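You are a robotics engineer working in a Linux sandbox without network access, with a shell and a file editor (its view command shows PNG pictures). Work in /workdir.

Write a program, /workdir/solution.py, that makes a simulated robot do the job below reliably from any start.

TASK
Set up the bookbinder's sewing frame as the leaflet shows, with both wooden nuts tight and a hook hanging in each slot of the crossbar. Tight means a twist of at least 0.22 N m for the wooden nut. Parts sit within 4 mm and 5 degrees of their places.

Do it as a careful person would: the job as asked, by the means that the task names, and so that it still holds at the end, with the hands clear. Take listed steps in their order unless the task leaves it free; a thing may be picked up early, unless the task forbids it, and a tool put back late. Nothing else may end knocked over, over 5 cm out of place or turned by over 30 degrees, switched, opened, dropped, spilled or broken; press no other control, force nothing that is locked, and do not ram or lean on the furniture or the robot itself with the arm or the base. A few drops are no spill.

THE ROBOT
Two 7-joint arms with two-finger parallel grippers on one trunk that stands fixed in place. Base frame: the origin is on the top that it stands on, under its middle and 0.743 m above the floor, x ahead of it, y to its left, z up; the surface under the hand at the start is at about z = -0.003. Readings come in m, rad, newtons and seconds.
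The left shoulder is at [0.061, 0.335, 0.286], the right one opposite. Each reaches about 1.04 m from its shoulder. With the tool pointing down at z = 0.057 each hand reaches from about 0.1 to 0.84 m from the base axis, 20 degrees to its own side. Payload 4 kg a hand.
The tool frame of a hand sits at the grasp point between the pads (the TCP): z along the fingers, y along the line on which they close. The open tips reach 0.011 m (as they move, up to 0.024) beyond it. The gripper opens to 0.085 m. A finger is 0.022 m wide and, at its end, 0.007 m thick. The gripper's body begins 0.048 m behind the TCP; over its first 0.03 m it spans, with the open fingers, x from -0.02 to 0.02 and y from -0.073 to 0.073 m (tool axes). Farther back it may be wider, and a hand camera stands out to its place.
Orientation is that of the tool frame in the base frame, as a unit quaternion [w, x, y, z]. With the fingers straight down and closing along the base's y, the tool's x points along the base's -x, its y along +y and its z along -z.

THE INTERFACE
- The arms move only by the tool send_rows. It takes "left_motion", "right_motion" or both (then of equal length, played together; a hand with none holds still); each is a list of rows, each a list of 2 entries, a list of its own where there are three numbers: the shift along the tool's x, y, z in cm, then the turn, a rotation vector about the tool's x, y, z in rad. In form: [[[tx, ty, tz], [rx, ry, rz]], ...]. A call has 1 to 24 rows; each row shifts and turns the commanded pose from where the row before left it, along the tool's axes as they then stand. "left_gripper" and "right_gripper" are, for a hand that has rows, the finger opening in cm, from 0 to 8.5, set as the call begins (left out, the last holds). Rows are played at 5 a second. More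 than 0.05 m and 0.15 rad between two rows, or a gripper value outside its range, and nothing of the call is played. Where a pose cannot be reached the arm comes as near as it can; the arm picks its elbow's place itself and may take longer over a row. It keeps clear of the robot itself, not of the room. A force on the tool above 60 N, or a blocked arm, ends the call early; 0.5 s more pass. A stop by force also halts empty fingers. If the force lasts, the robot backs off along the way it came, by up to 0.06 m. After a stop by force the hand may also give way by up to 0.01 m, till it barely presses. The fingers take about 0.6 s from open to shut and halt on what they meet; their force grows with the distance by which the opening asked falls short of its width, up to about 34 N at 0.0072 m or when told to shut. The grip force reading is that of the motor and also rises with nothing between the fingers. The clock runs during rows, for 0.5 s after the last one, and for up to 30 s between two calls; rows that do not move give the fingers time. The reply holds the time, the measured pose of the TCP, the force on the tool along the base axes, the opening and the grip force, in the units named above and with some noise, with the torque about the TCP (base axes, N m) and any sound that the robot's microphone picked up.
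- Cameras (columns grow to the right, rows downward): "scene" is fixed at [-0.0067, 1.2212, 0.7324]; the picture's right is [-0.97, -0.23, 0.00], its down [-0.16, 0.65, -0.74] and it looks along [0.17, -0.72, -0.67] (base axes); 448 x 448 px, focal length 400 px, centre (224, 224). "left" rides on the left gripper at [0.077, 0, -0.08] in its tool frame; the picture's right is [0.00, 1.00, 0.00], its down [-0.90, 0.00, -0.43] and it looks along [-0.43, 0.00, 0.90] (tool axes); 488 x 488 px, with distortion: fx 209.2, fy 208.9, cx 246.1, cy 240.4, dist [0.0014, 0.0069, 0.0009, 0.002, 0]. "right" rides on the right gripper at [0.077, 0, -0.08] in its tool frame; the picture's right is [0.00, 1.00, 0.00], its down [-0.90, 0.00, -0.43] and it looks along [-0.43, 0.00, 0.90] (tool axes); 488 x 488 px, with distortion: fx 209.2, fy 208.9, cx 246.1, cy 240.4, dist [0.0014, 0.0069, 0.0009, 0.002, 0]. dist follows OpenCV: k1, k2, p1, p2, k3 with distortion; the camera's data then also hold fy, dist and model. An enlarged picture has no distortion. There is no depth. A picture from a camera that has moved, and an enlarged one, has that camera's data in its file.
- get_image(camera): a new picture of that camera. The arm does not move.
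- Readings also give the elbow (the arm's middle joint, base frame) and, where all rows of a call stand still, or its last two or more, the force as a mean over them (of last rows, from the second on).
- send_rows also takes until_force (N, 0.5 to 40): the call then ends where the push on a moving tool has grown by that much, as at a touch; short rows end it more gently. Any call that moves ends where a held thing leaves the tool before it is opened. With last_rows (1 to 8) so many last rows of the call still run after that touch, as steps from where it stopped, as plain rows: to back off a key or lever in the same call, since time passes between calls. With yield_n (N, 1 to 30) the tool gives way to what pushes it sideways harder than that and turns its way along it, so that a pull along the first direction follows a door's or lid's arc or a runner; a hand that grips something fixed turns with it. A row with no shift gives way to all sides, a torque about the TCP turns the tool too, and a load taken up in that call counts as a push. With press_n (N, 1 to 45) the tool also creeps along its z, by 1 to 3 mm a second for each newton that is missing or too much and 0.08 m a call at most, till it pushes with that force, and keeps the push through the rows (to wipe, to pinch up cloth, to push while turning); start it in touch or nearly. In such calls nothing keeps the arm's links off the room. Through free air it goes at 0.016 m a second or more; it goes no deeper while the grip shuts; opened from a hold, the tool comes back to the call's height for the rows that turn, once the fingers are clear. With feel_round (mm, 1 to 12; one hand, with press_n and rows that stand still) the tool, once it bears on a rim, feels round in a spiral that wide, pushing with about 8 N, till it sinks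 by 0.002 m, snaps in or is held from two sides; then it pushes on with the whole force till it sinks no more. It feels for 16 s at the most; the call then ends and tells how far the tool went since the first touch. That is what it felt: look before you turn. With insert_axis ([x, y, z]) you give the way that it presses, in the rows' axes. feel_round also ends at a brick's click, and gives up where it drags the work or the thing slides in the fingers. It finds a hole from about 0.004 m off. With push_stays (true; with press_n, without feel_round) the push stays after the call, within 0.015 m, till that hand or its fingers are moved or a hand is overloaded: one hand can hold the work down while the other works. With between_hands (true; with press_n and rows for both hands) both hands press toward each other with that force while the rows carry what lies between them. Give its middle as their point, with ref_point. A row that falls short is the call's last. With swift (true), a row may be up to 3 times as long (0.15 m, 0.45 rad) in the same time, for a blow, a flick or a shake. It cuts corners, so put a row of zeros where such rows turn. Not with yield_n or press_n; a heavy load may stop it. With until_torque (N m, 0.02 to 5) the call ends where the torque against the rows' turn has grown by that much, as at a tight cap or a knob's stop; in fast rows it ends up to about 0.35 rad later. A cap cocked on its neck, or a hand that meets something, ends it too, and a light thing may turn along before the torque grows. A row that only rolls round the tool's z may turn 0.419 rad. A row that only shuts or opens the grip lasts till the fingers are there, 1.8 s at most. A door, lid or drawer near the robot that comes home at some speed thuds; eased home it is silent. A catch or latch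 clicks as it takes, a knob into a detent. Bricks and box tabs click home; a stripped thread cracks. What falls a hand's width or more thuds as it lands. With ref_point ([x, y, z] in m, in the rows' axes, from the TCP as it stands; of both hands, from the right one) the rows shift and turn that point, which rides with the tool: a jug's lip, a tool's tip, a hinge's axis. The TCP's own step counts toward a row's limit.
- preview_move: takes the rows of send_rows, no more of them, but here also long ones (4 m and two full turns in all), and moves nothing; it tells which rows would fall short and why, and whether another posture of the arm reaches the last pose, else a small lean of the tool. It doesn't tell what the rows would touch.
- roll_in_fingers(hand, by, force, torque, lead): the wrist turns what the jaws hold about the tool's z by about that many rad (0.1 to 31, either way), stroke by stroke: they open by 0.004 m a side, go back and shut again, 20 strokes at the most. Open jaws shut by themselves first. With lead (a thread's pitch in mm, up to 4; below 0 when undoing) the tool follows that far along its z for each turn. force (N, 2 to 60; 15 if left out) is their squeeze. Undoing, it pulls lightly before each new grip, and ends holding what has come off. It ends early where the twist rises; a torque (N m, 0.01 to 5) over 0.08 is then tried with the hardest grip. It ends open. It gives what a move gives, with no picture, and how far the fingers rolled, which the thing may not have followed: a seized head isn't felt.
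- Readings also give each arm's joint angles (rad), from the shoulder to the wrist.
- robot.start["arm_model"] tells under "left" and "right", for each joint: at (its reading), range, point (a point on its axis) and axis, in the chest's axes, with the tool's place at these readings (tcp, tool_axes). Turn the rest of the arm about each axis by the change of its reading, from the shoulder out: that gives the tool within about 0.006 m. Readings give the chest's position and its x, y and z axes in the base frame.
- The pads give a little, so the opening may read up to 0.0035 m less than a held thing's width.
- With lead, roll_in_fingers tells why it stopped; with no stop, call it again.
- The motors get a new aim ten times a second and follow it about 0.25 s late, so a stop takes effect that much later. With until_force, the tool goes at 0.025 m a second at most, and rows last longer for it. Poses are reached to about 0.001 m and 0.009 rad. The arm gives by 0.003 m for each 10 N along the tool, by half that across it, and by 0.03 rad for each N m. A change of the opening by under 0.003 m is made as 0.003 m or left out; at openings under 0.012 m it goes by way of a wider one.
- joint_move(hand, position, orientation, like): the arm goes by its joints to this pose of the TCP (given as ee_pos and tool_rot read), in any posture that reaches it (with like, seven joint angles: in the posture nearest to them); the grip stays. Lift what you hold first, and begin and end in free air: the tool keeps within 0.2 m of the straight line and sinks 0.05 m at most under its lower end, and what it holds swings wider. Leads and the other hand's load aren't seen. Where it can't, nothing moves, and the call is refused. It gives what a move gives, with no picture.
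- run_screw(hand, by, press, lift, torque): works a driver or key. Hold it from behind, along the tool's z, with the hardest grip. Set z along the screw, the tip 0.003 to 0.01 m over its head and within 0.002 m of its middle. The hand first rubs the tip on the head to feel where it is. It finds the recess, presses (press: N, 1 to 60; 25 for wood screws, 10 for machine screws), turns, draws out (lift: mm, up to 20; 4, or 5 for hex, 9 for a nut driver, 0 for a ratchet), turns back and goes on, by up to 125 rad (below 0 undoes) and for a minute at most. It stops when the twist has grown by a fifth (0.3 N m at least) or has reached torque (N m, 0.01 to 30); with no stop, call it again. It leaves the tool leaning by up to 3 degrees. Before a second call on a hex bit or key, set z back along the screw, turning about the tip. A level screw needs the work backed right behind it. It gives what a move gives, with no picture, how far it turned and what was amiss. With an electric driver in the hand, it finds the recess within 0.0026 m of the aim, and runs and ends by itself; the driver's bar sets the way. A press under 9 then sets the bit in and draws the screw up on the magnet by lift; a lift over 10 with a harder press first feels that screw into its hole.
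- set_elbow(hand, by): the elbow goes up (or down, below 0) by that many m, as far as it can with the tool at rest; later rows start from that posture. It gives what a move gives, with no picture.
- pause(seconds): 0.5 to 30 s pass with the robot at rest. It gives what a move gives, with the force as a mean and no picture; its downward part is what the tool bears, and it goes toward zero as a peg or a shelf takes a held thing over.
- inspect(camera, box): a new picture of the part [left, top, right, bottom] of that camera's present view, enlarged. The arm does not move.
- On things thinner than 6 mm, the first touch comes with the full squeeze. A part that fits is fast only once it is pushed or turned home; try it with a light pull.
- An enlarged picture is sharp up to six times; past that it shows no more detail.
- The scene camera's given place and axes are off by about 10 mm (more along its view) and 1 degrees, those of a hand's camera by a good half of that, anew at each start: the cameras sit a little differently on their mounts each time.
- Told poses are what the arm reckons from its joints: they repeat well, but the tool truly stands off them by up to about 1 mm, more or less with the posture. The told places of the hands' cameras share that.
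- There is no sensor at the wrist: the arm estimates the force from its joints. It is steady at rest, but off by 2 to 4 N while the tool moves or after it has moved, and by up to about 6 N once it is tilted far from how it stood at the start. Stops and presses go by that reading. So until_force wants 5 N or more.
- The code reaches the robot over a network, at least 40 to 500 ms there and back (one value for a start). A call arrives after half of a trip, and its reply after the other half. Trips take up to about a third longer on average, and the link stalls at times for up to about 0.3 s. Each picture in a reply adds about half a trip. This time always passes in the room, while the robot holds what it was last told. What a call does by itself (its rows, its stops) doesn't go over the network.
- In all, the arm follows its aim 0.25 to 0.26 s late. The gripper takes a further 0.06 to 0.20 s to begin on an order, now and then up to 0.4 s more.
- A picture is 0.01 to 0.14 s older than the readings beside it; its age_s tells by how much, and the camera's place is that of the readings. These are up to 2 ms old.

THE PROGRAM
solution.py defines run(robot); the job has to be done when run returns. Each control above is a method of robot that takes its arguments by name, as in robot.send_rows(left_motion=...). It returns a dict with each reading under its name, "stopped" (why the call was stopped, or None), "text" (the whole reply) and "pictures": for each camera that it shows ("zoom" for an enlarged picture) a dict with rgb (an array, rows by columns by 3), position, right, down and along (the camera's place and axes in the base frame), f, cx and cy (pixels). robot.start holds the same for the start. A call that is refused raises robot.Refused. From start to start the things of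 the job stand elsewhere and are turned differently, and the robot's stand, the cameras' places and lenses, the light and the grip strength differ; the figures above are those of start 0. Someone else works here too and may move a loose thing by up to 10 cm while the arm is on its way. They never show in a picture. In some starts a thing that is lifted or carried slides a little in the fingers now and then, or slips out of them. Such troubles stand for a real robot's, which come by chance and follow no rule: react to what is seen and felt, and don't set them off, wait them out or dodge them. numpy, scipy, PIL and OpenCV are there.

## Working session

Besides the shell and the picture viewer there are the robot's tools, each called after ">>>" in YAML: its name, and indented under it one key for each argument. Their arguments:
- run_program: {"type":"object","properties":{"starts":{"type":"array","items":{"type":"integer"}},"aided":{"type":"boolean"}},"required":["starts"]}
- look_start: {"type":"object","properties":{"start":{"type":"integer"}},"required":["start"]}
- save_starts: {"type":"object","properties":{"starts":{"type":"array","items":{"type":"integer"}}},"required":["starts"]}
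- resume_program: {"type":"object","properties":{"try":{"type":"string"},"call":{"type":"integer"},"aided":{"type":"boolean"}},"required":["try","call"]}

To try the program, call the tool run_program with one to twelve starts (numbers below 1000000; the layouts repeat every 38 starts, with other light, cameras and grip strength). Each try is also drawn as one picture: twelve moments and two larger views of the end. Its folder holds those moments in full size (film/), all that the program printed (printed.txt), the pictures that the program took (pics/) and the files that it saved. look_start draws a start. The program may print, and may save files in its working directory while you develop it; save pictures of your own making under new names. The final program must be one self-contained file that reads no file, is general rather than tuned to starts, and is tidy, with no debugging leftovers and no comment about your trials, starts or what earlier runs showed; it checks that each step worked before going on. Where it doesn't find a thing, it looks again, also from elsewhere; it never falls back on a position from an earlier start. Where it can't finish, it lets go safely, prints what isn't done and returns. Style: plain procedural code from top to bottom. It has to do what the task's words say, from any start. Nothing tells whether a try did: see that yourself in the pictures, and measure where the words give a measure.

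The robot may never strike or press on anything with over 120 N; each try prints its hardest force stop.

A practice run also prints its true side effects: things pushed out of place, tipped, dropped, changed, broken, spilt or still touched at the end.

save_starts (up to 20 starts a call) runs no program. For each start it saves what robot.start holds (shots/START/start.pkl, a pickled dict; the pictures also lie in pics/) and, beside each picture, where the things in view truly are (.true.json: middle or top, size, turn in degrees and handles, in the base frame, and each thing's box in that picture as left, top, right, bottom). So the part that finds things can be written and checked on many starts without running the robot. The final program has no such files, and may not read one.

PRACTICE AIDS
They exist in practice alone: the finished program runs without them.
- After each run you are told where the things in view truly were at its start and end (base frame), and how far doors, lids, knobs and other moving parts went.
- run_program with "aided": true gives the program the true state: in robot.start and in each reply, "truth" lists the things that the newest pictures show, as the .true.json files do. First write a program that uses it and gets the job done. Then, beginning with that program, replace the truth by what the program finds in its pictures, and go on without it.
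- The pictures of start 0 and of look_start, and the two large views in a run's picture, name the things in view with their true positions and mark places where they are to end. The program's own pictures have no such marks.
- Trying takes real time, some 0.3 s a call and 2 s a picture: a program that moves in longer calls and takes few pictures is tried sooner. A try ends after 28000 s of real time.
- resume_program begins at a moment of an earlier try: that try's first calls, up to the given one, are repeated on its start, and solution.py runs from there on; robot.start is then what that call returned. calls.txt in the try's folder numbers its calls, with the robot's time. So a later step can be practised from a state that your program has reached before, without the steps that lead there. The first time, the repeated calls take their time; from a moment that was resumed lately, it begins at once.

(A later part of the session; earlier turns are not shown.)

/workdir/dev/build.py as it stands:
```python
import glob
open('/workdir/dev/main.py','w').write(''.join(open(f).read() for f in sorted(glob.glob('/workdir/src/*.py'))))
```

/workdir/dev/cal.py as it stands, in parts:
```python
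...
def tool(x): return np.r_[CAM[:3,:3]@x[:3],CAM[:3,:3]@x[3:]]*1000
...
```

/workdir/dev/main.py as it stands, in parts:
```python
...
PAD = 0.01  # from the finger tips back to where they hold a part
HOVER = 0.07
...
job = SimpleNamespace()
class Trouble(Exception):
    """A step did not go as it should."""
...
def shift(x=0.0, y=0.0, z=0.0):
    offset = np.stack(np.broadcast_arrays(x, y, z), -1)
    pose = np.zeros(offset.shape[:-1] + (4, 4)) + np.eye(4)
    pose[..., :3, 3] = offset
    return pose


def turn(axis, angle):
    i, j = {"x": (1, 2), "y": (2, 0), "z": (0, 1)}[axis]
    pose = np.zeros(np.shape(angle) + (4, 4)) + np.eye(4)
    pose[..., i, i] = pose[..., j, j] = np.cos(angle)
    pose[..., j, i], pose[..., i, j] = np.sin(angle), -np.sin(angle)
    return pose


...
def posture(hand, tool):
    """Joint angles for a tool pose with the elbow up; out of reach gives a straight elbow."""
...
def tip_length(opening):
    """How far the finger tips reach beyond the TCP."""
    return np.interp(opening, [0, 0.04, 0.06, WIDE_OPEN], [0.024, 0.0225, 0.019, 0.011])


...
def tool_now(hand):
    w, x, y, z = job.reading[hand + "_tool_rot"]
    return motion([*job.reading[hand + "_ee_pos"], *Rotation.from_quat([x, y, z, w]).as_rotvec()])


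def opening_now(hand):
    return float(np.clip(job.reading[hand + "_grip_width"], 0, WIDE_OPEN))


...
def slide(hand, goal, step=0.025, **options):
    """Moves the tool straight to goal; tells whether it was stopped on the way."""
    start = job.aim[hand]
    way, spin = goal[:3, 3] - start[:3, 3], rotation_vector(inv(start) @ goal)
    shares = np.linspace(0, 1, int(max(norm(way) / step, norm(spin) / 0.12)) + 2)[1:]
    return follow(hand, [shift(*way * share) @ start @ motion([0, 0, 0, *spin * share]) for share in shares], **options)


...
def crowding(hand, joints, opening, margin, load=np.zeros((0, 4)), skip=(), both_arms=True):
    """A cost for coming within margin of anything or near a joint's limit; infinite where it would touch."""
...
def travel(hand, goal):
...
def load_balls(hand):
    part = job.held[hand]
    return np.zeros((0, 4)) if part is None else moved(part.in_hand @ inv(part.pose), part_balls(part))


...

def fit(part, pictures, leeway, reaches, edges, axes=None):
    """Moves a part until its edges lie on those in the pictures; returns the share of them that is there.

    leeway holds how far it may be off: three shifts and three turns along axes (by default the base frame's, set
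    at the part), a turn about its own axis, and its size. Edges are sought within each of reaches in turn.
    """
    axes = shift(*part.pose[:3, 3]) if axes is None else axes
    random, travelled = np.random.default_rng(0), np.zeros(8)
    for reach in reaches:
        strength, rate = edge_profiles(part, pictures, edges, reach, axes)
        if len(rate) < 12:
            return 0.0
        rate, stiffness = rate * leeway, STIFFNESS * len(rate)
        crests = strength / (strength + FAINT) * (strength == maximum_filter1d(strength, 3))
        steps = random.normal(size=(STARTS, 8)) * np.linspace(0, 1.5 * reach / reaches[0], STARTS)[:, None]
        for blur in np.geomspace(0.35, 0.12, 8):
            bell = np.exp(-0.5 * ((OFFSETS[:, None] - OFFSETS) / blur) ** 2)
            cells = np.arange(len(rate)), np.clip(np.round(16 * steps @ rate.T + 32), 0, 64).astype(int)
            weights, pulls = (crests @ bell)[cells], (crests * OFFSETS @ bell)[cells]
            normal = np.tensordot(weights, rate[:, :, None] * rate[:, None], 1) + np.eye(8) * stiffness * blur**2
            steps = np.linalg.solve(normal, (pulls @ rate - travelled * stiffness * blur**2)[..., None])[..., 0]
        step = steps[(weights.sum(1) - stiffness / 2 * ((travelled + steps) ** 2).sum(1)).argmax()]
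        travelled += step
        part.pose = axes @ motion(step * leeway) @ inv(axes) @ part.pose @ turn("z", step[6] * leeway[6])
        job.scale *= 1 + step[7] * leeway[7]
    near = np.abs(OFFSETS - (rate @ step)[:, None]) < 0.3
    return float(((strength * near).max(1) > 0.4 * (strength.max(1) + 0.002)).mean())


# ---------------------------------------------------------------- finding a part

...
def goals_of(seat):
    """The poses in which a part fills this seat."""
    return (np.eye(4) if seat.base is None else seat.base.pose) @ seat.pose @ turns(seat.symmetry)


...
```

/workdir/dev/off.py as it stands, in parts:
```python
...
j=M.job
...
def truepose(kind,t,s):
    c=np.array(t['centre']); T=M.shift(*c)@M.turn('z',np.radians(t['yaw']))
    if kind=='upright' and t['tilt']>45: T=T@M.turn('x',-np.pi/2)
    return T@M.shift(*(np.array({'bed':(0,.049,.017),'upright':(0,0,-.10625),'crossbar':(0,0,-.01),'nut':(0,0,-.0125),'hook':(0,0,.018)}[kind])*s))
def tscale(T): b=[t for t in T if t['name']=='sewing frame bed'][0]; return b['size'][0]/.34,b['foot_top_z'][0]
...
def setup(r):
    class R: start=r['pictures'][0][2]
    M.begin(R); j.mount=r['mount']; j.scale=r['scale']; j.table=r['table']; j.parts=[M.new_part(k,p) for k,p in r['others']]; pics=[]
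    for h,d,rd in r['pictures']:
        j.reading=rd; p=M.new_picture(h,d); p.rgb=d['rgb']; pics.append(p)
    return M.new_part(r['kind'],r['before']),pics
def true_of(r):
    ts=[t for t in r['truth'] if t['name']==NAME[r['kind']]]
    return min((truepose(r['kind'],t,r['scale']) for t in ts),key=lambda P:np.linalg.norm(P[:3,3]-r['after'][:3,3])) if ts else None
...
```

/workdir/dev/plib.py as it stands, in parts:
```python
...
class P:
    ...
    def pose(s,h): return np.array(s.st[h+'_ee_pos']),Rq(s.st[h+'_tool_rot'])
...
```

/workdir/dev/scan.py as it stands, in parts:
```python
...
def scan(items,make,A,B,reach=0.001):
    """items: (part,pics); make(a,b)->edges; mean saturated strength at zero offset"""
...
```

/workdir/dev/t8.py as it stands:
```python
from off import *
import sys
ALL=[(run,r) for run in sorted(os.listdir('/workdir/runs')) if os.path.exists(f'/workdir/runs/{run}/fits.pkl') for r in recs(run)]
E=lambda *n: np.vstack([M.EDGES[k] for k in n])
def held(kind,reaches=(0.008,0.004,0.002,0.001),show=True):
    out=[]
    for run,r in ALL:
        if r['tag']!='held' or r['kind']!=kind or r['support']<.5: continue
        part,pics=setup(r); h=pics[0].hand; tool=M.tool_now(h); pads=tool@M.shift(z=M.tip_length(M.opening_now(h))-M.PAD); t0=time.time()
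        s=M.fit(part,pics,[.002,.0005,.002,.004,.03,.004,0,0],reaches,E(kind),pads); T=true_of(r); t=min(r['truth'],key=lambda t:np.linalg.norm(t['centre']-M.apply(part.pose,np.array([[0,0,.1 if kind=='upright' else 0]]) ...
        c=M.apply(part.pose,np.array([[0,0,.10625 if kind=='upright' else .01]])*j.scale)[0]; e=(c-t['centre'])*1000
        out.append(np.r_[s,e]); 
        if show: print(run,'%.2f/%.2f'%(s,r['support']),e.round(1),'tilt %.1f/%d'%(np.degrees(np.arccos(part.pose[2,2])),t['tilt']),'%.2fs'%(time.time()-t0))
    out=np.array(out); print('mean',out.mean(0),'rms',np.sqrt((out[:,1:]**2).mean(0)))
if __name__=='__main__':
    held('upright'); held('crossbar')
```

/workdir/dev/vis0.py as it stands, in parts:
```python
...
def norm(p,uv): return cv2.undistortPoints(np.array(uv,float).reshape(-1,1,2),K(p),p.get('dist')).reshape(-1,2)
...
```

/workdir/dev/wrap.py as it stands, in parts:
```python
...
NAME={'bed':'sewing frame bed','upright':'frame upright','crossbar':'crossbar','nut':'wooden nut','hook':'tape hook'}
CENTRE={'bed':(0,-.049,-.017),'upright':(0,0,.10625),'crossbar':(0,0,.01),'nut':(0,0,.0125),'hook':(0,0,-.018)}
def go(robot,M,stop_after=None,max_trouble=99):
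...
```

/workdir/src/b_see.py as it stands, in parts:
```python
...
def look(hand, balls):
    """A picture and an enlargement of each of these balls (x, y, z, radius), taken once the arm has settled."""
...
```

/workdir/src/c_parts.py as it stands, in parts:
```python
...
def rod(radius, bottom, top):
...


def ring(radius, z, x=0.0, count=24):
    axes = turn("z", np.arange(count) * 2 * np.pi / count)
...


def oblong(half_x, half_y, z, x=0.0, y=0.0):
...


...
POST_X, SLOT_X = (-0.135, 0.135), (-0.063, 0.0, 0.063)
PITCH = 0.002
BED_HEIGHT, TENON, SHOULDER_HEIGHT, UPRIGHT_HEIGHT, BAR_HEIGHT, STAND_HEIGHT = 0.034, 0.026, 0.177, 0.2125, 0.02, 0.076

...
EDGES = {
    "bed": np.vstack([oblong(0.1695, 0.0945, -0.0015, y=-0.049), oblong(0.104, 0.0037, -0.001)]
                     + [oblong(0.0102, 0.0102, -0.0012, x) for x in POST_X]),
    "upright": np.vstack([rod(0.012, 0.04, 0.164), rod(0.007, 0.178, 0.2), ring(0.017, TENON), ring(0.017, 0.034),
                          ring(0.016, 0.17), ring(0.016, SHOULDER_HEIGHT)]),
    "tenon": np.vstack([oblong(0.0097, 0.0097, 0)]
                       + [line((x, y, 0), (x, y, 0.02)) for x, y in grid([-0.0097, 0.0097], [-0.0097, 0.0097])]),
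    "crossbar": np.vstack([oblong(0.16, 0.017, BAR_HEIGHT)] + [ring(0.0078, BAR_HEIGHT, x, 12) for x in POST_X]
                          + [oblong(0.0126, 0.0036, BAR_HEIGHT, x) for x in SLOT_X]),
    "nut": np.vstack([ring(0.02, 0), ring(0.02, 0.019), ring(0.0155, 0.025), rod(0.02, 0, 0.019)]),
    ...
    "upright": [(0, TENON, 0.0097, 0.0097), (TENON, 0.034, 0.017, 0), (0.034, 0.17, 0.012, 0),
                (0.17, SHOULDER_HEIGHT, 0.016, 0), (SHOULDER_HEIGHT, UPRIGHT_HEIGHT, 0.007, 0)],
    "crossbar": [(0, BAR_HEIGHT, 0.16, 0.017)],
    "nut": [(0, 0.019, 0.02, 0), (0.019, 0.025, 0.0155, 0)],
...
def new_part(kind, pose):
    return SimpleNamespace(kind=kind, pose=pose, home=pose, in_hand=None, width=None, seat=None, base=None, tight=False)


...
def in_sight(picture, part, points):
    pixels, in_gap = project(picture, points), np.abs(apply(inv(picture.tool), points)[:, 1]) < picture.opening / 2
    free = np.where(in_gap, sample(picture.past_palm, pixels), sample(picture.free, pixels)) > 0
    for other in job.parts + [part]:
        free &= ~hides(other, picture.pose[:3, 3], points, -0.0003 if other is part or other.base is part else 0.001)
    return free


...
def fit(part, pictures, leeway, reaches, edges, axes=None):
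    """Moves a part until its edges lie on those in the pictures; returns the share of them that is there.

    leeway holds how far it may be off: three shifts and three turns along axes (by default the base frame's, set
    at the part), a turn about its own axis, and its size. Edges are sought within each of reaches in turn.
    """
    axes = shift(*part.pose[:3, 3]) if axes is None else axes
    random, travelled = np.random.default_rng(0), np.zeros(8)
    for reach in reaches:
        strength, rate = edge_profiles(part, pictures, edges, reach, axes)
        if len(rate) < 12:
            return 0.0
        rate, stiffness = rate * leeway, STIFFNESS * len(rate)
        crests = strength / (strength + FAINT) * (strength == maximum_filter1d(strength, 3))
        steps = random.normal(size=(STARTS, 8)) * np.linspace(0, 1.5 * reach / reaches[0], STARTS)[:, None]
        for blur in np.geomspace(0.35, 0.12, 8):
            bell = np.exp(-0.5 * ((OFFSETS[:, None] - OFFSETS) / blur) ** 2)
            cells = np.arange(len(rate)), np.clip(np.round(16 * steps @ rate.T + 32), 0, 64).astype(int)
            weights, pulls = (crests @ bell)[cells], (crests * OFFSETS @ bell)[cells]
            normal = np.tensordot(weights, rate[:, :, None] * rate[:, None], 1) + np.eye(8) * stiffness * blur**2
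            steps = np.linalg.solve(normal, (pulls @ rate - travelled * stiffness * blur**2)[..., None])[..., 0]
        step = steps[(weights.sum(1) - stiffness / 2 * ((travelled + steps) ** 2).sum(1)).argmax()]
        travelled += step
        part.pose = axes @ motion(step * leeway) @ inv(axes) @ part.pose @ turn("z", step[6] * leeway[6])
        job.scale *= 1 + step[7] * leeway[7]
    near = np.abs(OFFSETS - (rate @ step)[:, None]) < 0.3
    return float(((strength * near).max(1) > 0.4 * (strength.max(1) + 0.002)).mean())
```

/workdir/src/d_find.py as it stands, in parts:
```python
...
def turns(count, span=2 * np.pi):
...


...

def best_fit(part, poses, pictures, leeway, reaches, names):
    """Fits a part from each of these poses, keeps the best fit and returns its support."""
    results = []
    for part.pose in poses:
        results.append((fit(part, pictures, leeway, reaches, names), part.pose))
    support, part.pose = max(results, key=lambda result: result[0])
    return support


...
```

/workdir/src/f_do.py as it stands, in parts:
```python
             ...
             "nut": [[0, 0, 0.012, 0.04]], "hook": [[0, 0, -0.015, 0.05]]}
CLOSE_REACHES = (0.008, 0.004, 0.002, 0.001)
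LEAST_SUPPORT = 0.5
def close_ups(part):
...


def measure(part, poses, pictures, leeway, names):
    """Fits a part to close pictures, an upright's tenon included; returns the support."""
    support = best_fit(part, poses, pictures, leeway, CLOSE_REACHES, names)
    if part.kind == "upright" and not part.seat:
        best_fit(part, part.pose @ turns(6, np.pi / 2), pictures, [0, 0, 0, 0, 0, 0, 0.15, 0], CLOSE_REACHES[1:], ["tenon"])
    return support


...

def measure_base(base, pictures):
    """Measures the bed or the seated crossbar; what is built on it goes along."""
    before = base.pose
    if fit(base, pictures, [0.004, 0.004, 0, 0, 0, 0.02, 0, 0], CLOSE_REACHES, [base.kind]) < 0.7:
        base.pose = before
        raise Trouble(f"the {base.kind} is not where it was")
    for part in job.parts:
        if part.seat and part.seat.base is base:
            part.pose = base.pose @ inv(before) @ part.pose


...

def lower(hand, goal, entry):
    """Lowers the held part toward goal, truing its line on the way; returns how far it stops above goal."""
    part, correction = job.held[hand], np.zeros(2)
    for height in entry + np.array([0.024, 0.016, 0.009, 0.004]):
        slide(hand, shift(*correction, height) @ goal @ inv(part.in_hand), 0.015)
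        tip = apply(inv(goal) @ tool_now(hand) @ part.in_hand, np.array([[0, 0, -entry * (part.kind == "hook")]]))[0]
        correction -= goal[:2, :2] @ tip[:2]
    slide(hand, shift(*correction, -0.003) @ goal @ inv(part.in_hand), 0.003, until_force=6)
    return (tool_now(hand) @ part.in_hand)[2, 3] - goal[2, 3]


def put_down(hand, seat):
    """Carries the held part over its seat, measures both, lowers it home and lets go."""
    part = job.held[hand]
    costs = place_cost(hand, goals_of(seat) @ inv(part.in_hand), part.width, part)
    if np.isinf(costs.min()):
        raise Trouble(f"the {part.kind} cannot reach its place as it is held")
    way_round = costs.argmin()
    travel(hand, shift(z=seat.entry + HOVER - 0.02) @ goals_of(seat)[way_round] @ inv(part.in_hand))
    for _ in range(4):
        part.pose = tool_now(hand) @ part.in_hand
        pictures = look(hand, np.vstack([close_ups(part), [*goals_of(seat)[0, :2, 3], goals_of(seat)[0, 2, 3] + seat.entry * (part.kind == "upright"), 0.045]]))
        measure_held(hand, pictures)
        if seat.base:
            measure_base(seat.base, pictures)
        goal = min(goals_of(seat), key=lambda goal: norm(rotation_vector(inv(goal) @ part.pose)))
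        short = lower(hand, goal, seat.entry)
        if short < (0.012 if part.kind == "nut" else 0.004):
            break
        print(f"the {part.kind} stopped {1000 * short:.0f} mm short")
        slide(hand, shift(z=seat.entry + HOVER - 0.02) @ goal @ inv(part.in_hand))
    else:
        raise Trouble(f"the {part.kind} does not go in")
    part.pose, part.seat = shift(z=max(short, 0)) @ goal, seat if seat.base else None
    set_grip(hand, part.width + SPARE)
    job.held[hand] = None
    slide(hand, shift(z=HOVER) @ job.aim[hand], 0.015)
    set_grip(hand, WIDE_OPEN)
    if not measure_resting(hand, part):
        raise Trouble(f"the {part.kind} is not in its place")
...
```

```bash
cd /workdir; python - <<'E'
s=open('src/c_parts.py').read()
s=s.replace("0.177, 0.2125,","0.177, 0.213,")
s=s.replace("ring(0.016, 0.17), ring(0.016, SHOULDER_HEIGHT)])","ring(0.016, 0.17), ring(0.016, SHOULDER_HEIGHT), ring(0.007, SHOULDER_HEIGHT, count=12),\n                          ring(0.004, UPRIGHT_HEIGHT, count=12)])")
s=s.replace("(SHOULDER_HEIGHT, UPRIGHT_HEIGHT, 0.007, 0)]","(SHOULDER_HEIGHT, 0.21, 0.007, 0), (0.21, UPRIGHT_HEIGHT, 0.004, 0)]")
s=s.replace('''    "crossbar": np.vstack([oblong(0.16, 0.017, BAR_HEIGHT)] + [ring(0.0078, BAR_HEIGHT, x, 12) for x in POST_X]
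                          + [oblong(0.0126, 0.0036, BAR_HEIGHT, x) for x in SLOT_X]),''','''    "crossbar": np.vstack([oblong(0.16, 0.017, BAR_HEIGHT - 0.0015)] + [ring(0.0078, BAR_HEIGHT, x) for x in POST_X]
                          + [oblong(0.012, 0.003, BAR_HEIGHT - 0.0012, x) for x in SLOT_X]
                          + [oblong(0.0132, 0.0042, BAR_HEIGHT, x) for x in SLOT_X]),''')
s=s.replace('''"crossbar": [(0, BAR_HEIGHT, 0.16, 0.017)],''','''"crossbar": [(0, BAR_HEIGHT - 0.0015, 0.16, 0.017)],''')
open('src/c_parts.py','w').write(s)
E
sed -i 's/(0,0,.10625)/(0,0,.1065)/; s/(0,0,-.10625)/(0,0,-.1065)/; s/,.10625 if/,.1065 if/' dev/wrap.py dev/off.py dev/t8.py
cat > dev/t9.py <<'E'
from scan import *
def refit(r,names):
    part,pics=setup(r); part.pose=r['after'] if r['kind']=='upright' else r['before']
    if r['tag']=='held':
        h=pics[0].hand; tool=M.tool_now(h); pads=tool@M.shift(z=M.tip_length(M.opening_now(h))-M.PAD)
        s=M.fit(part,pics,[.002,.0005,.002,.004,.03,.004,0,0],(.004,.002,.001),E(*names),pads)
    else:
        part.pose=part.pose.copy(); T=true_of(r)
        if abs(T[2,3]-j.table)<.003: part.pose[2,3]=j.table
        else: part.pose[2,3]=j.table+.008*j.scale
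        s=M.fit(part,pics,[.005,.005,.0005,0,0,.1,0,0],(.008,.004,.002,.001),E(*names))
    print(r['tag'],'%.2f'%s,((part.pose-true_of(r))[:3,3]*1000).round(1),end='; ')
    return part,pics[1:],j.parts,j.scale
it=[refit(r,['upright']) for run,r in ALL if r['kind']=='upright' and r['support']>.83]
print()
it=it[::2]
d=np.arange(-3,4)*.0004
for r0,z0 in((.016,.177),(.016,.17),(.017,.034),(.017,.026)): scan(it,lambda z,r:M.ring(r,z),z0+d*1.5,r0+d)
scan(it,lambda z,r:M.rod(r,z-.015,z+.015),np.array([.055,.08,.11,.14]),.012+d/2)
E
cd dev; time python t9.py
```

```text
rest 0.90 [-0.2  0.6 -0.3]; held 0.81 [ 0.4  0.4 -0.1]; rest 0.85 [ 0.3  0.4 -0.8]; rest 0.85 [ 0.7  0.1 -0.4]; held 0.80 [-0.6 -0.1 -0.2]; held 0.87 [ 0.6  0.7 -0.7]; held 0.81 [ 1.6  0.9 -0.5]; held 0.83 [ 1.2  1.3 -0.6]; rest 0.87 [-0.4  0.6 -0.6]; held 0.82 [ 0.3 -0.2 -0.6]; rest 0.93 [ 0.3  0.5 -1.1]; rest 0.87 [ 0.   0.1 -0.7]; held 0.76 [ 0.2 -0.7 -0.4]; rest 0.87 [-0.2  1.2  0.5]; held 0.88 [ 0.4 -0.  -0.1]; held 0.86 [ 0.1  0.9 -0. ]; held 0.87 [0.6 2.6 0.5]; held 0.87 [0.6 1.6 1.2]; rest 0.87 [0.2 0.3 0.5]; rest 0.90 [-0.2  0.5 -0.3]; held 0.84 [ 0.5  1.2 -0. ]; rest 0.82 [ 0.  -0.2 -0.2]; rest 0.84 [ 0.7 -0.2  0.1]; held 0.86 [ 0.1 -0.5 -0.8]; rest 0.87 [ 0.4  0.3 -0.5]; rest 0.85 [0.1 0.1 0.4]; held 0.88 [-0.3  0.1 -1.3]; rest 0.88 [-0.5  0.3 -0.1]; rest 0.83 [-0.  -0.8  0.5]; rest 0.81 [-0.7 -0.3 -0.2]; rest 0.86 [-0.1  0.5  1.2]; 
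       14.8  15.2  15.6  16.0  16.4  16.8  17.2
175.2  0.00  0.00  0.00  0.14  0.13  0.13  0.13
175.8  0.00  0.00  0.00  0.15  0.15  0.14  0.07
176.4  0.00  0.00  0.00  0.22  0.16  0.05  0.07
177.0  0.02  0.01  0.07  0.62  0.09  0.04  0.05
177.6  0.04  0.05  0.15  0.15  0.23  0.17  0.08
178.2  0.08  0.13  0.11  0.09  0.11  0.18  0.14
178.8  0.11  0.11  0.09  0.10  0.08  0.11  0.17
       14.8  15.2  15.6  16.0  16.4  16.8  17.2
168.2  0.17  0.25  0.19  0.12  0.08  0.10  0.11
168.8  0.15  0.20  0.29  0.16  0.07  0.08  0.11
169.4  0.15  0.21  0.34  0.23  0.09  0.05  0.11
170.0  0.00  0.00  0.10  0.55  0.13  0.07  0.08
170.6  0.00  0.00  0.00  0.25  0.30  0.16  0.10
171.2  0.00  0.00  0.00  0.16  0.19  0.17  0.17
171.8  0.00  0.00  0.00  0.14  0.15  0.15  0.14
       15.8  16.2  16.6  17.0  17.4  17.8  18.2
 32.2  0.00  0.00  0.00  0.20  0.19  0.08  0.08
 32.8  0.00  0.00  0.00  0.25  0.15  0.07  0.09
 33.4  0.00  0.00  0.00  0.37  0.11  0.07  0.08
 34.0  0.04  0.13  0.26  0.40  0.11  0.07  0.08
 34.6  0.03  0.07  0.30  0.33  0.16  0.07  0.06
 35.2  0.03  0.05  0.28  0.31  0.19  0.10  0.07
 35.8  0.03  0.08  0.20  0.29  0.21  0.13  0.09
       15.8  16.2  16.6  17.0  17.4  17.8  18.2
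 24.2  0.01  0.31  0.26  0.16  0.11  0.10  0.12
 24.8  0.00  0.04  0.37  0.19  0.11  0.08  0.12
 25.4  0.00  0.00  0.24  0.30  0.12  0.09  0.13
 26.0  0.00  0.00  0.01  0.51  0.11  0.10  0.10
 26.6  0.00  0.00  0.00  0.33  0.17  0.11  0.10
 27.2  0.00  0.00  0.00  0.20  0.35  0.10  0.09
 27.8  0.00  0.00  0.00  0.17  0.28  0.18  0.10
       11.4  11.6  11.8  12.0  12.2  12.4  12.6
 55.0  0.00  0.00  0.17  0.42  0.40  0.12  0.06
 80.0  0.00  0.00  0.17  0.49  0.49  0.10  0.03
110.0  0.00  0.00  0.21  0.48  0.46  0.12  0.04
140.0  0.00  0.00  0.16  0.51  0.50  0.10  0.02
real	0m14.290s
user	0m17.403s
sys	0m0.420s
```

```bash
cd /workdir/dev; cat > t10.py <<'E'
from t8 import *
import re
src=open('/workdir/dev/main.py').read()
src=src[src.index('def fit('):src.index('# ---------------------------------------------------------------- finding a part')]
src=src.replace("    near = np.abs","    job.score = weights[(weights.sum(1) - stiffness / 2 * ((travelled - step + steps) ** 2).sum(1)).argmax()].mean()\n    near = np.abs")
exec(src,M.__dict__)
def trial(kind,names,lee,angles,reaches,n=3,sl=(.006,.006,.12),runs=None):
    rng=np.random.default_rng(1); out=[]
    for run,r in ALL:
        if r['tag']!='held' or r['kind']!=kind or r['support']<(.8 if kind=='upright' else .3): continue
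        part,pics=setup(r); h=pics[0].hand; pads=M.tool_now(h)@M.shift(z=M.tip_length(M.opening_now(h))-M.PAD)
        part.pose=r['after'] if kind=='upright' else r['before']; M.fit(part,pics,[.002,.0005,.002,.004,.01,.004,0,0],(.003,.002,.001),E(*names),pads); ref=part.pose
        for k in range(n):
            u=rng.uniform(-1,1,3)*sl*(k>0); P=pads@M.shift(u[0],0,u[1])@M.turn('y',u[2])@np.linalg.inv(pads)@ref; res=[]
            for a in angles:
                part.pose=pads@M.turn('y',a)@np.linalg.inv(pads)@P
                s=M.fit(part,pics,lee,reaches,E(*names),pads); res.append((s,j.score,np.linalg.norm((part.pose-ref)[:3,3])*1000,a))
            res=np.array(res); good=res[:,2]<1.2
            out.append([res[res[:,0].argmax(),2],res[res[:,1].argmax(),2],res[:,2].min(),res[good,0].max(initial=0)-res[~good,0].max(initial=0),res[good,1].max(initial=0)-res[~good,1].max(initial=0),res[:,1].max()])
    out=np.array(out); print(kind,lee,len(angles),reaches,'n',len(out),'bad by support/score/any',(out[:,:3]>1.2).sum(0),'worst',out[:,:3].max(0).round(1),'margins',np.percentile(out[:,3:5],20,axis=0),'score',out[:,5].min().round(2),out[:,5].mean().round(2),flush=True)
if __name__=='__main__':
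    trial('upright',['upright'],[.003,.0005,.003,.004,.02,.004,0,0],np.arange(-5,6)*.035,(.006,.003,.0015,.001))
    trial('upright',['upright'],[.004,.0005,.004,.004,.03,.004,0,0],np.arange(-3,4)*.06,(.008,.004,.002,.001))
    trial('upright',['upright'],[.004,.0005,.004,.004,.03,.004,0,0],np.arange(-3,4)*.06,(.008,.006,.004,.002,.001))
E
time python t10.py
```

```text
upright [0.003, 0.0005, 0.003, 0.004, 0.02, 0.004, 0, 0] 11 (0.006, 0.003, 0.0015, 0.001) n 48 bad by support/score/any [3 3 3] worst [5.7 6.8 5.7] margins [0.1052 0.1014] score 0.3 0.5
upright [0.004, 0.0005, 0.004, 0.004, 0.03, 0.004, 0, 0] 7 (0.008, 0.004, 0.002, 0.001) n 48 bad by support/score/any [1 1 1] worst [3.9 3.9 3.9] margins [0.2166 0.1934] score 0.28 0.51
upright [0.004, 0.0005, 0.004, 0.004, 0.03, 0.004, 0, 0] 7 (0.008, 0.006, 0.004, 0.002, 0.001) n 48 bad by support/score/any [0 0 0] worst [0.1 0.1 0.1] margins [0.2183 0.1845] score 0.46 0.51
real	1m30.537s
user	2m59.510s
sys	0m0.287s
```

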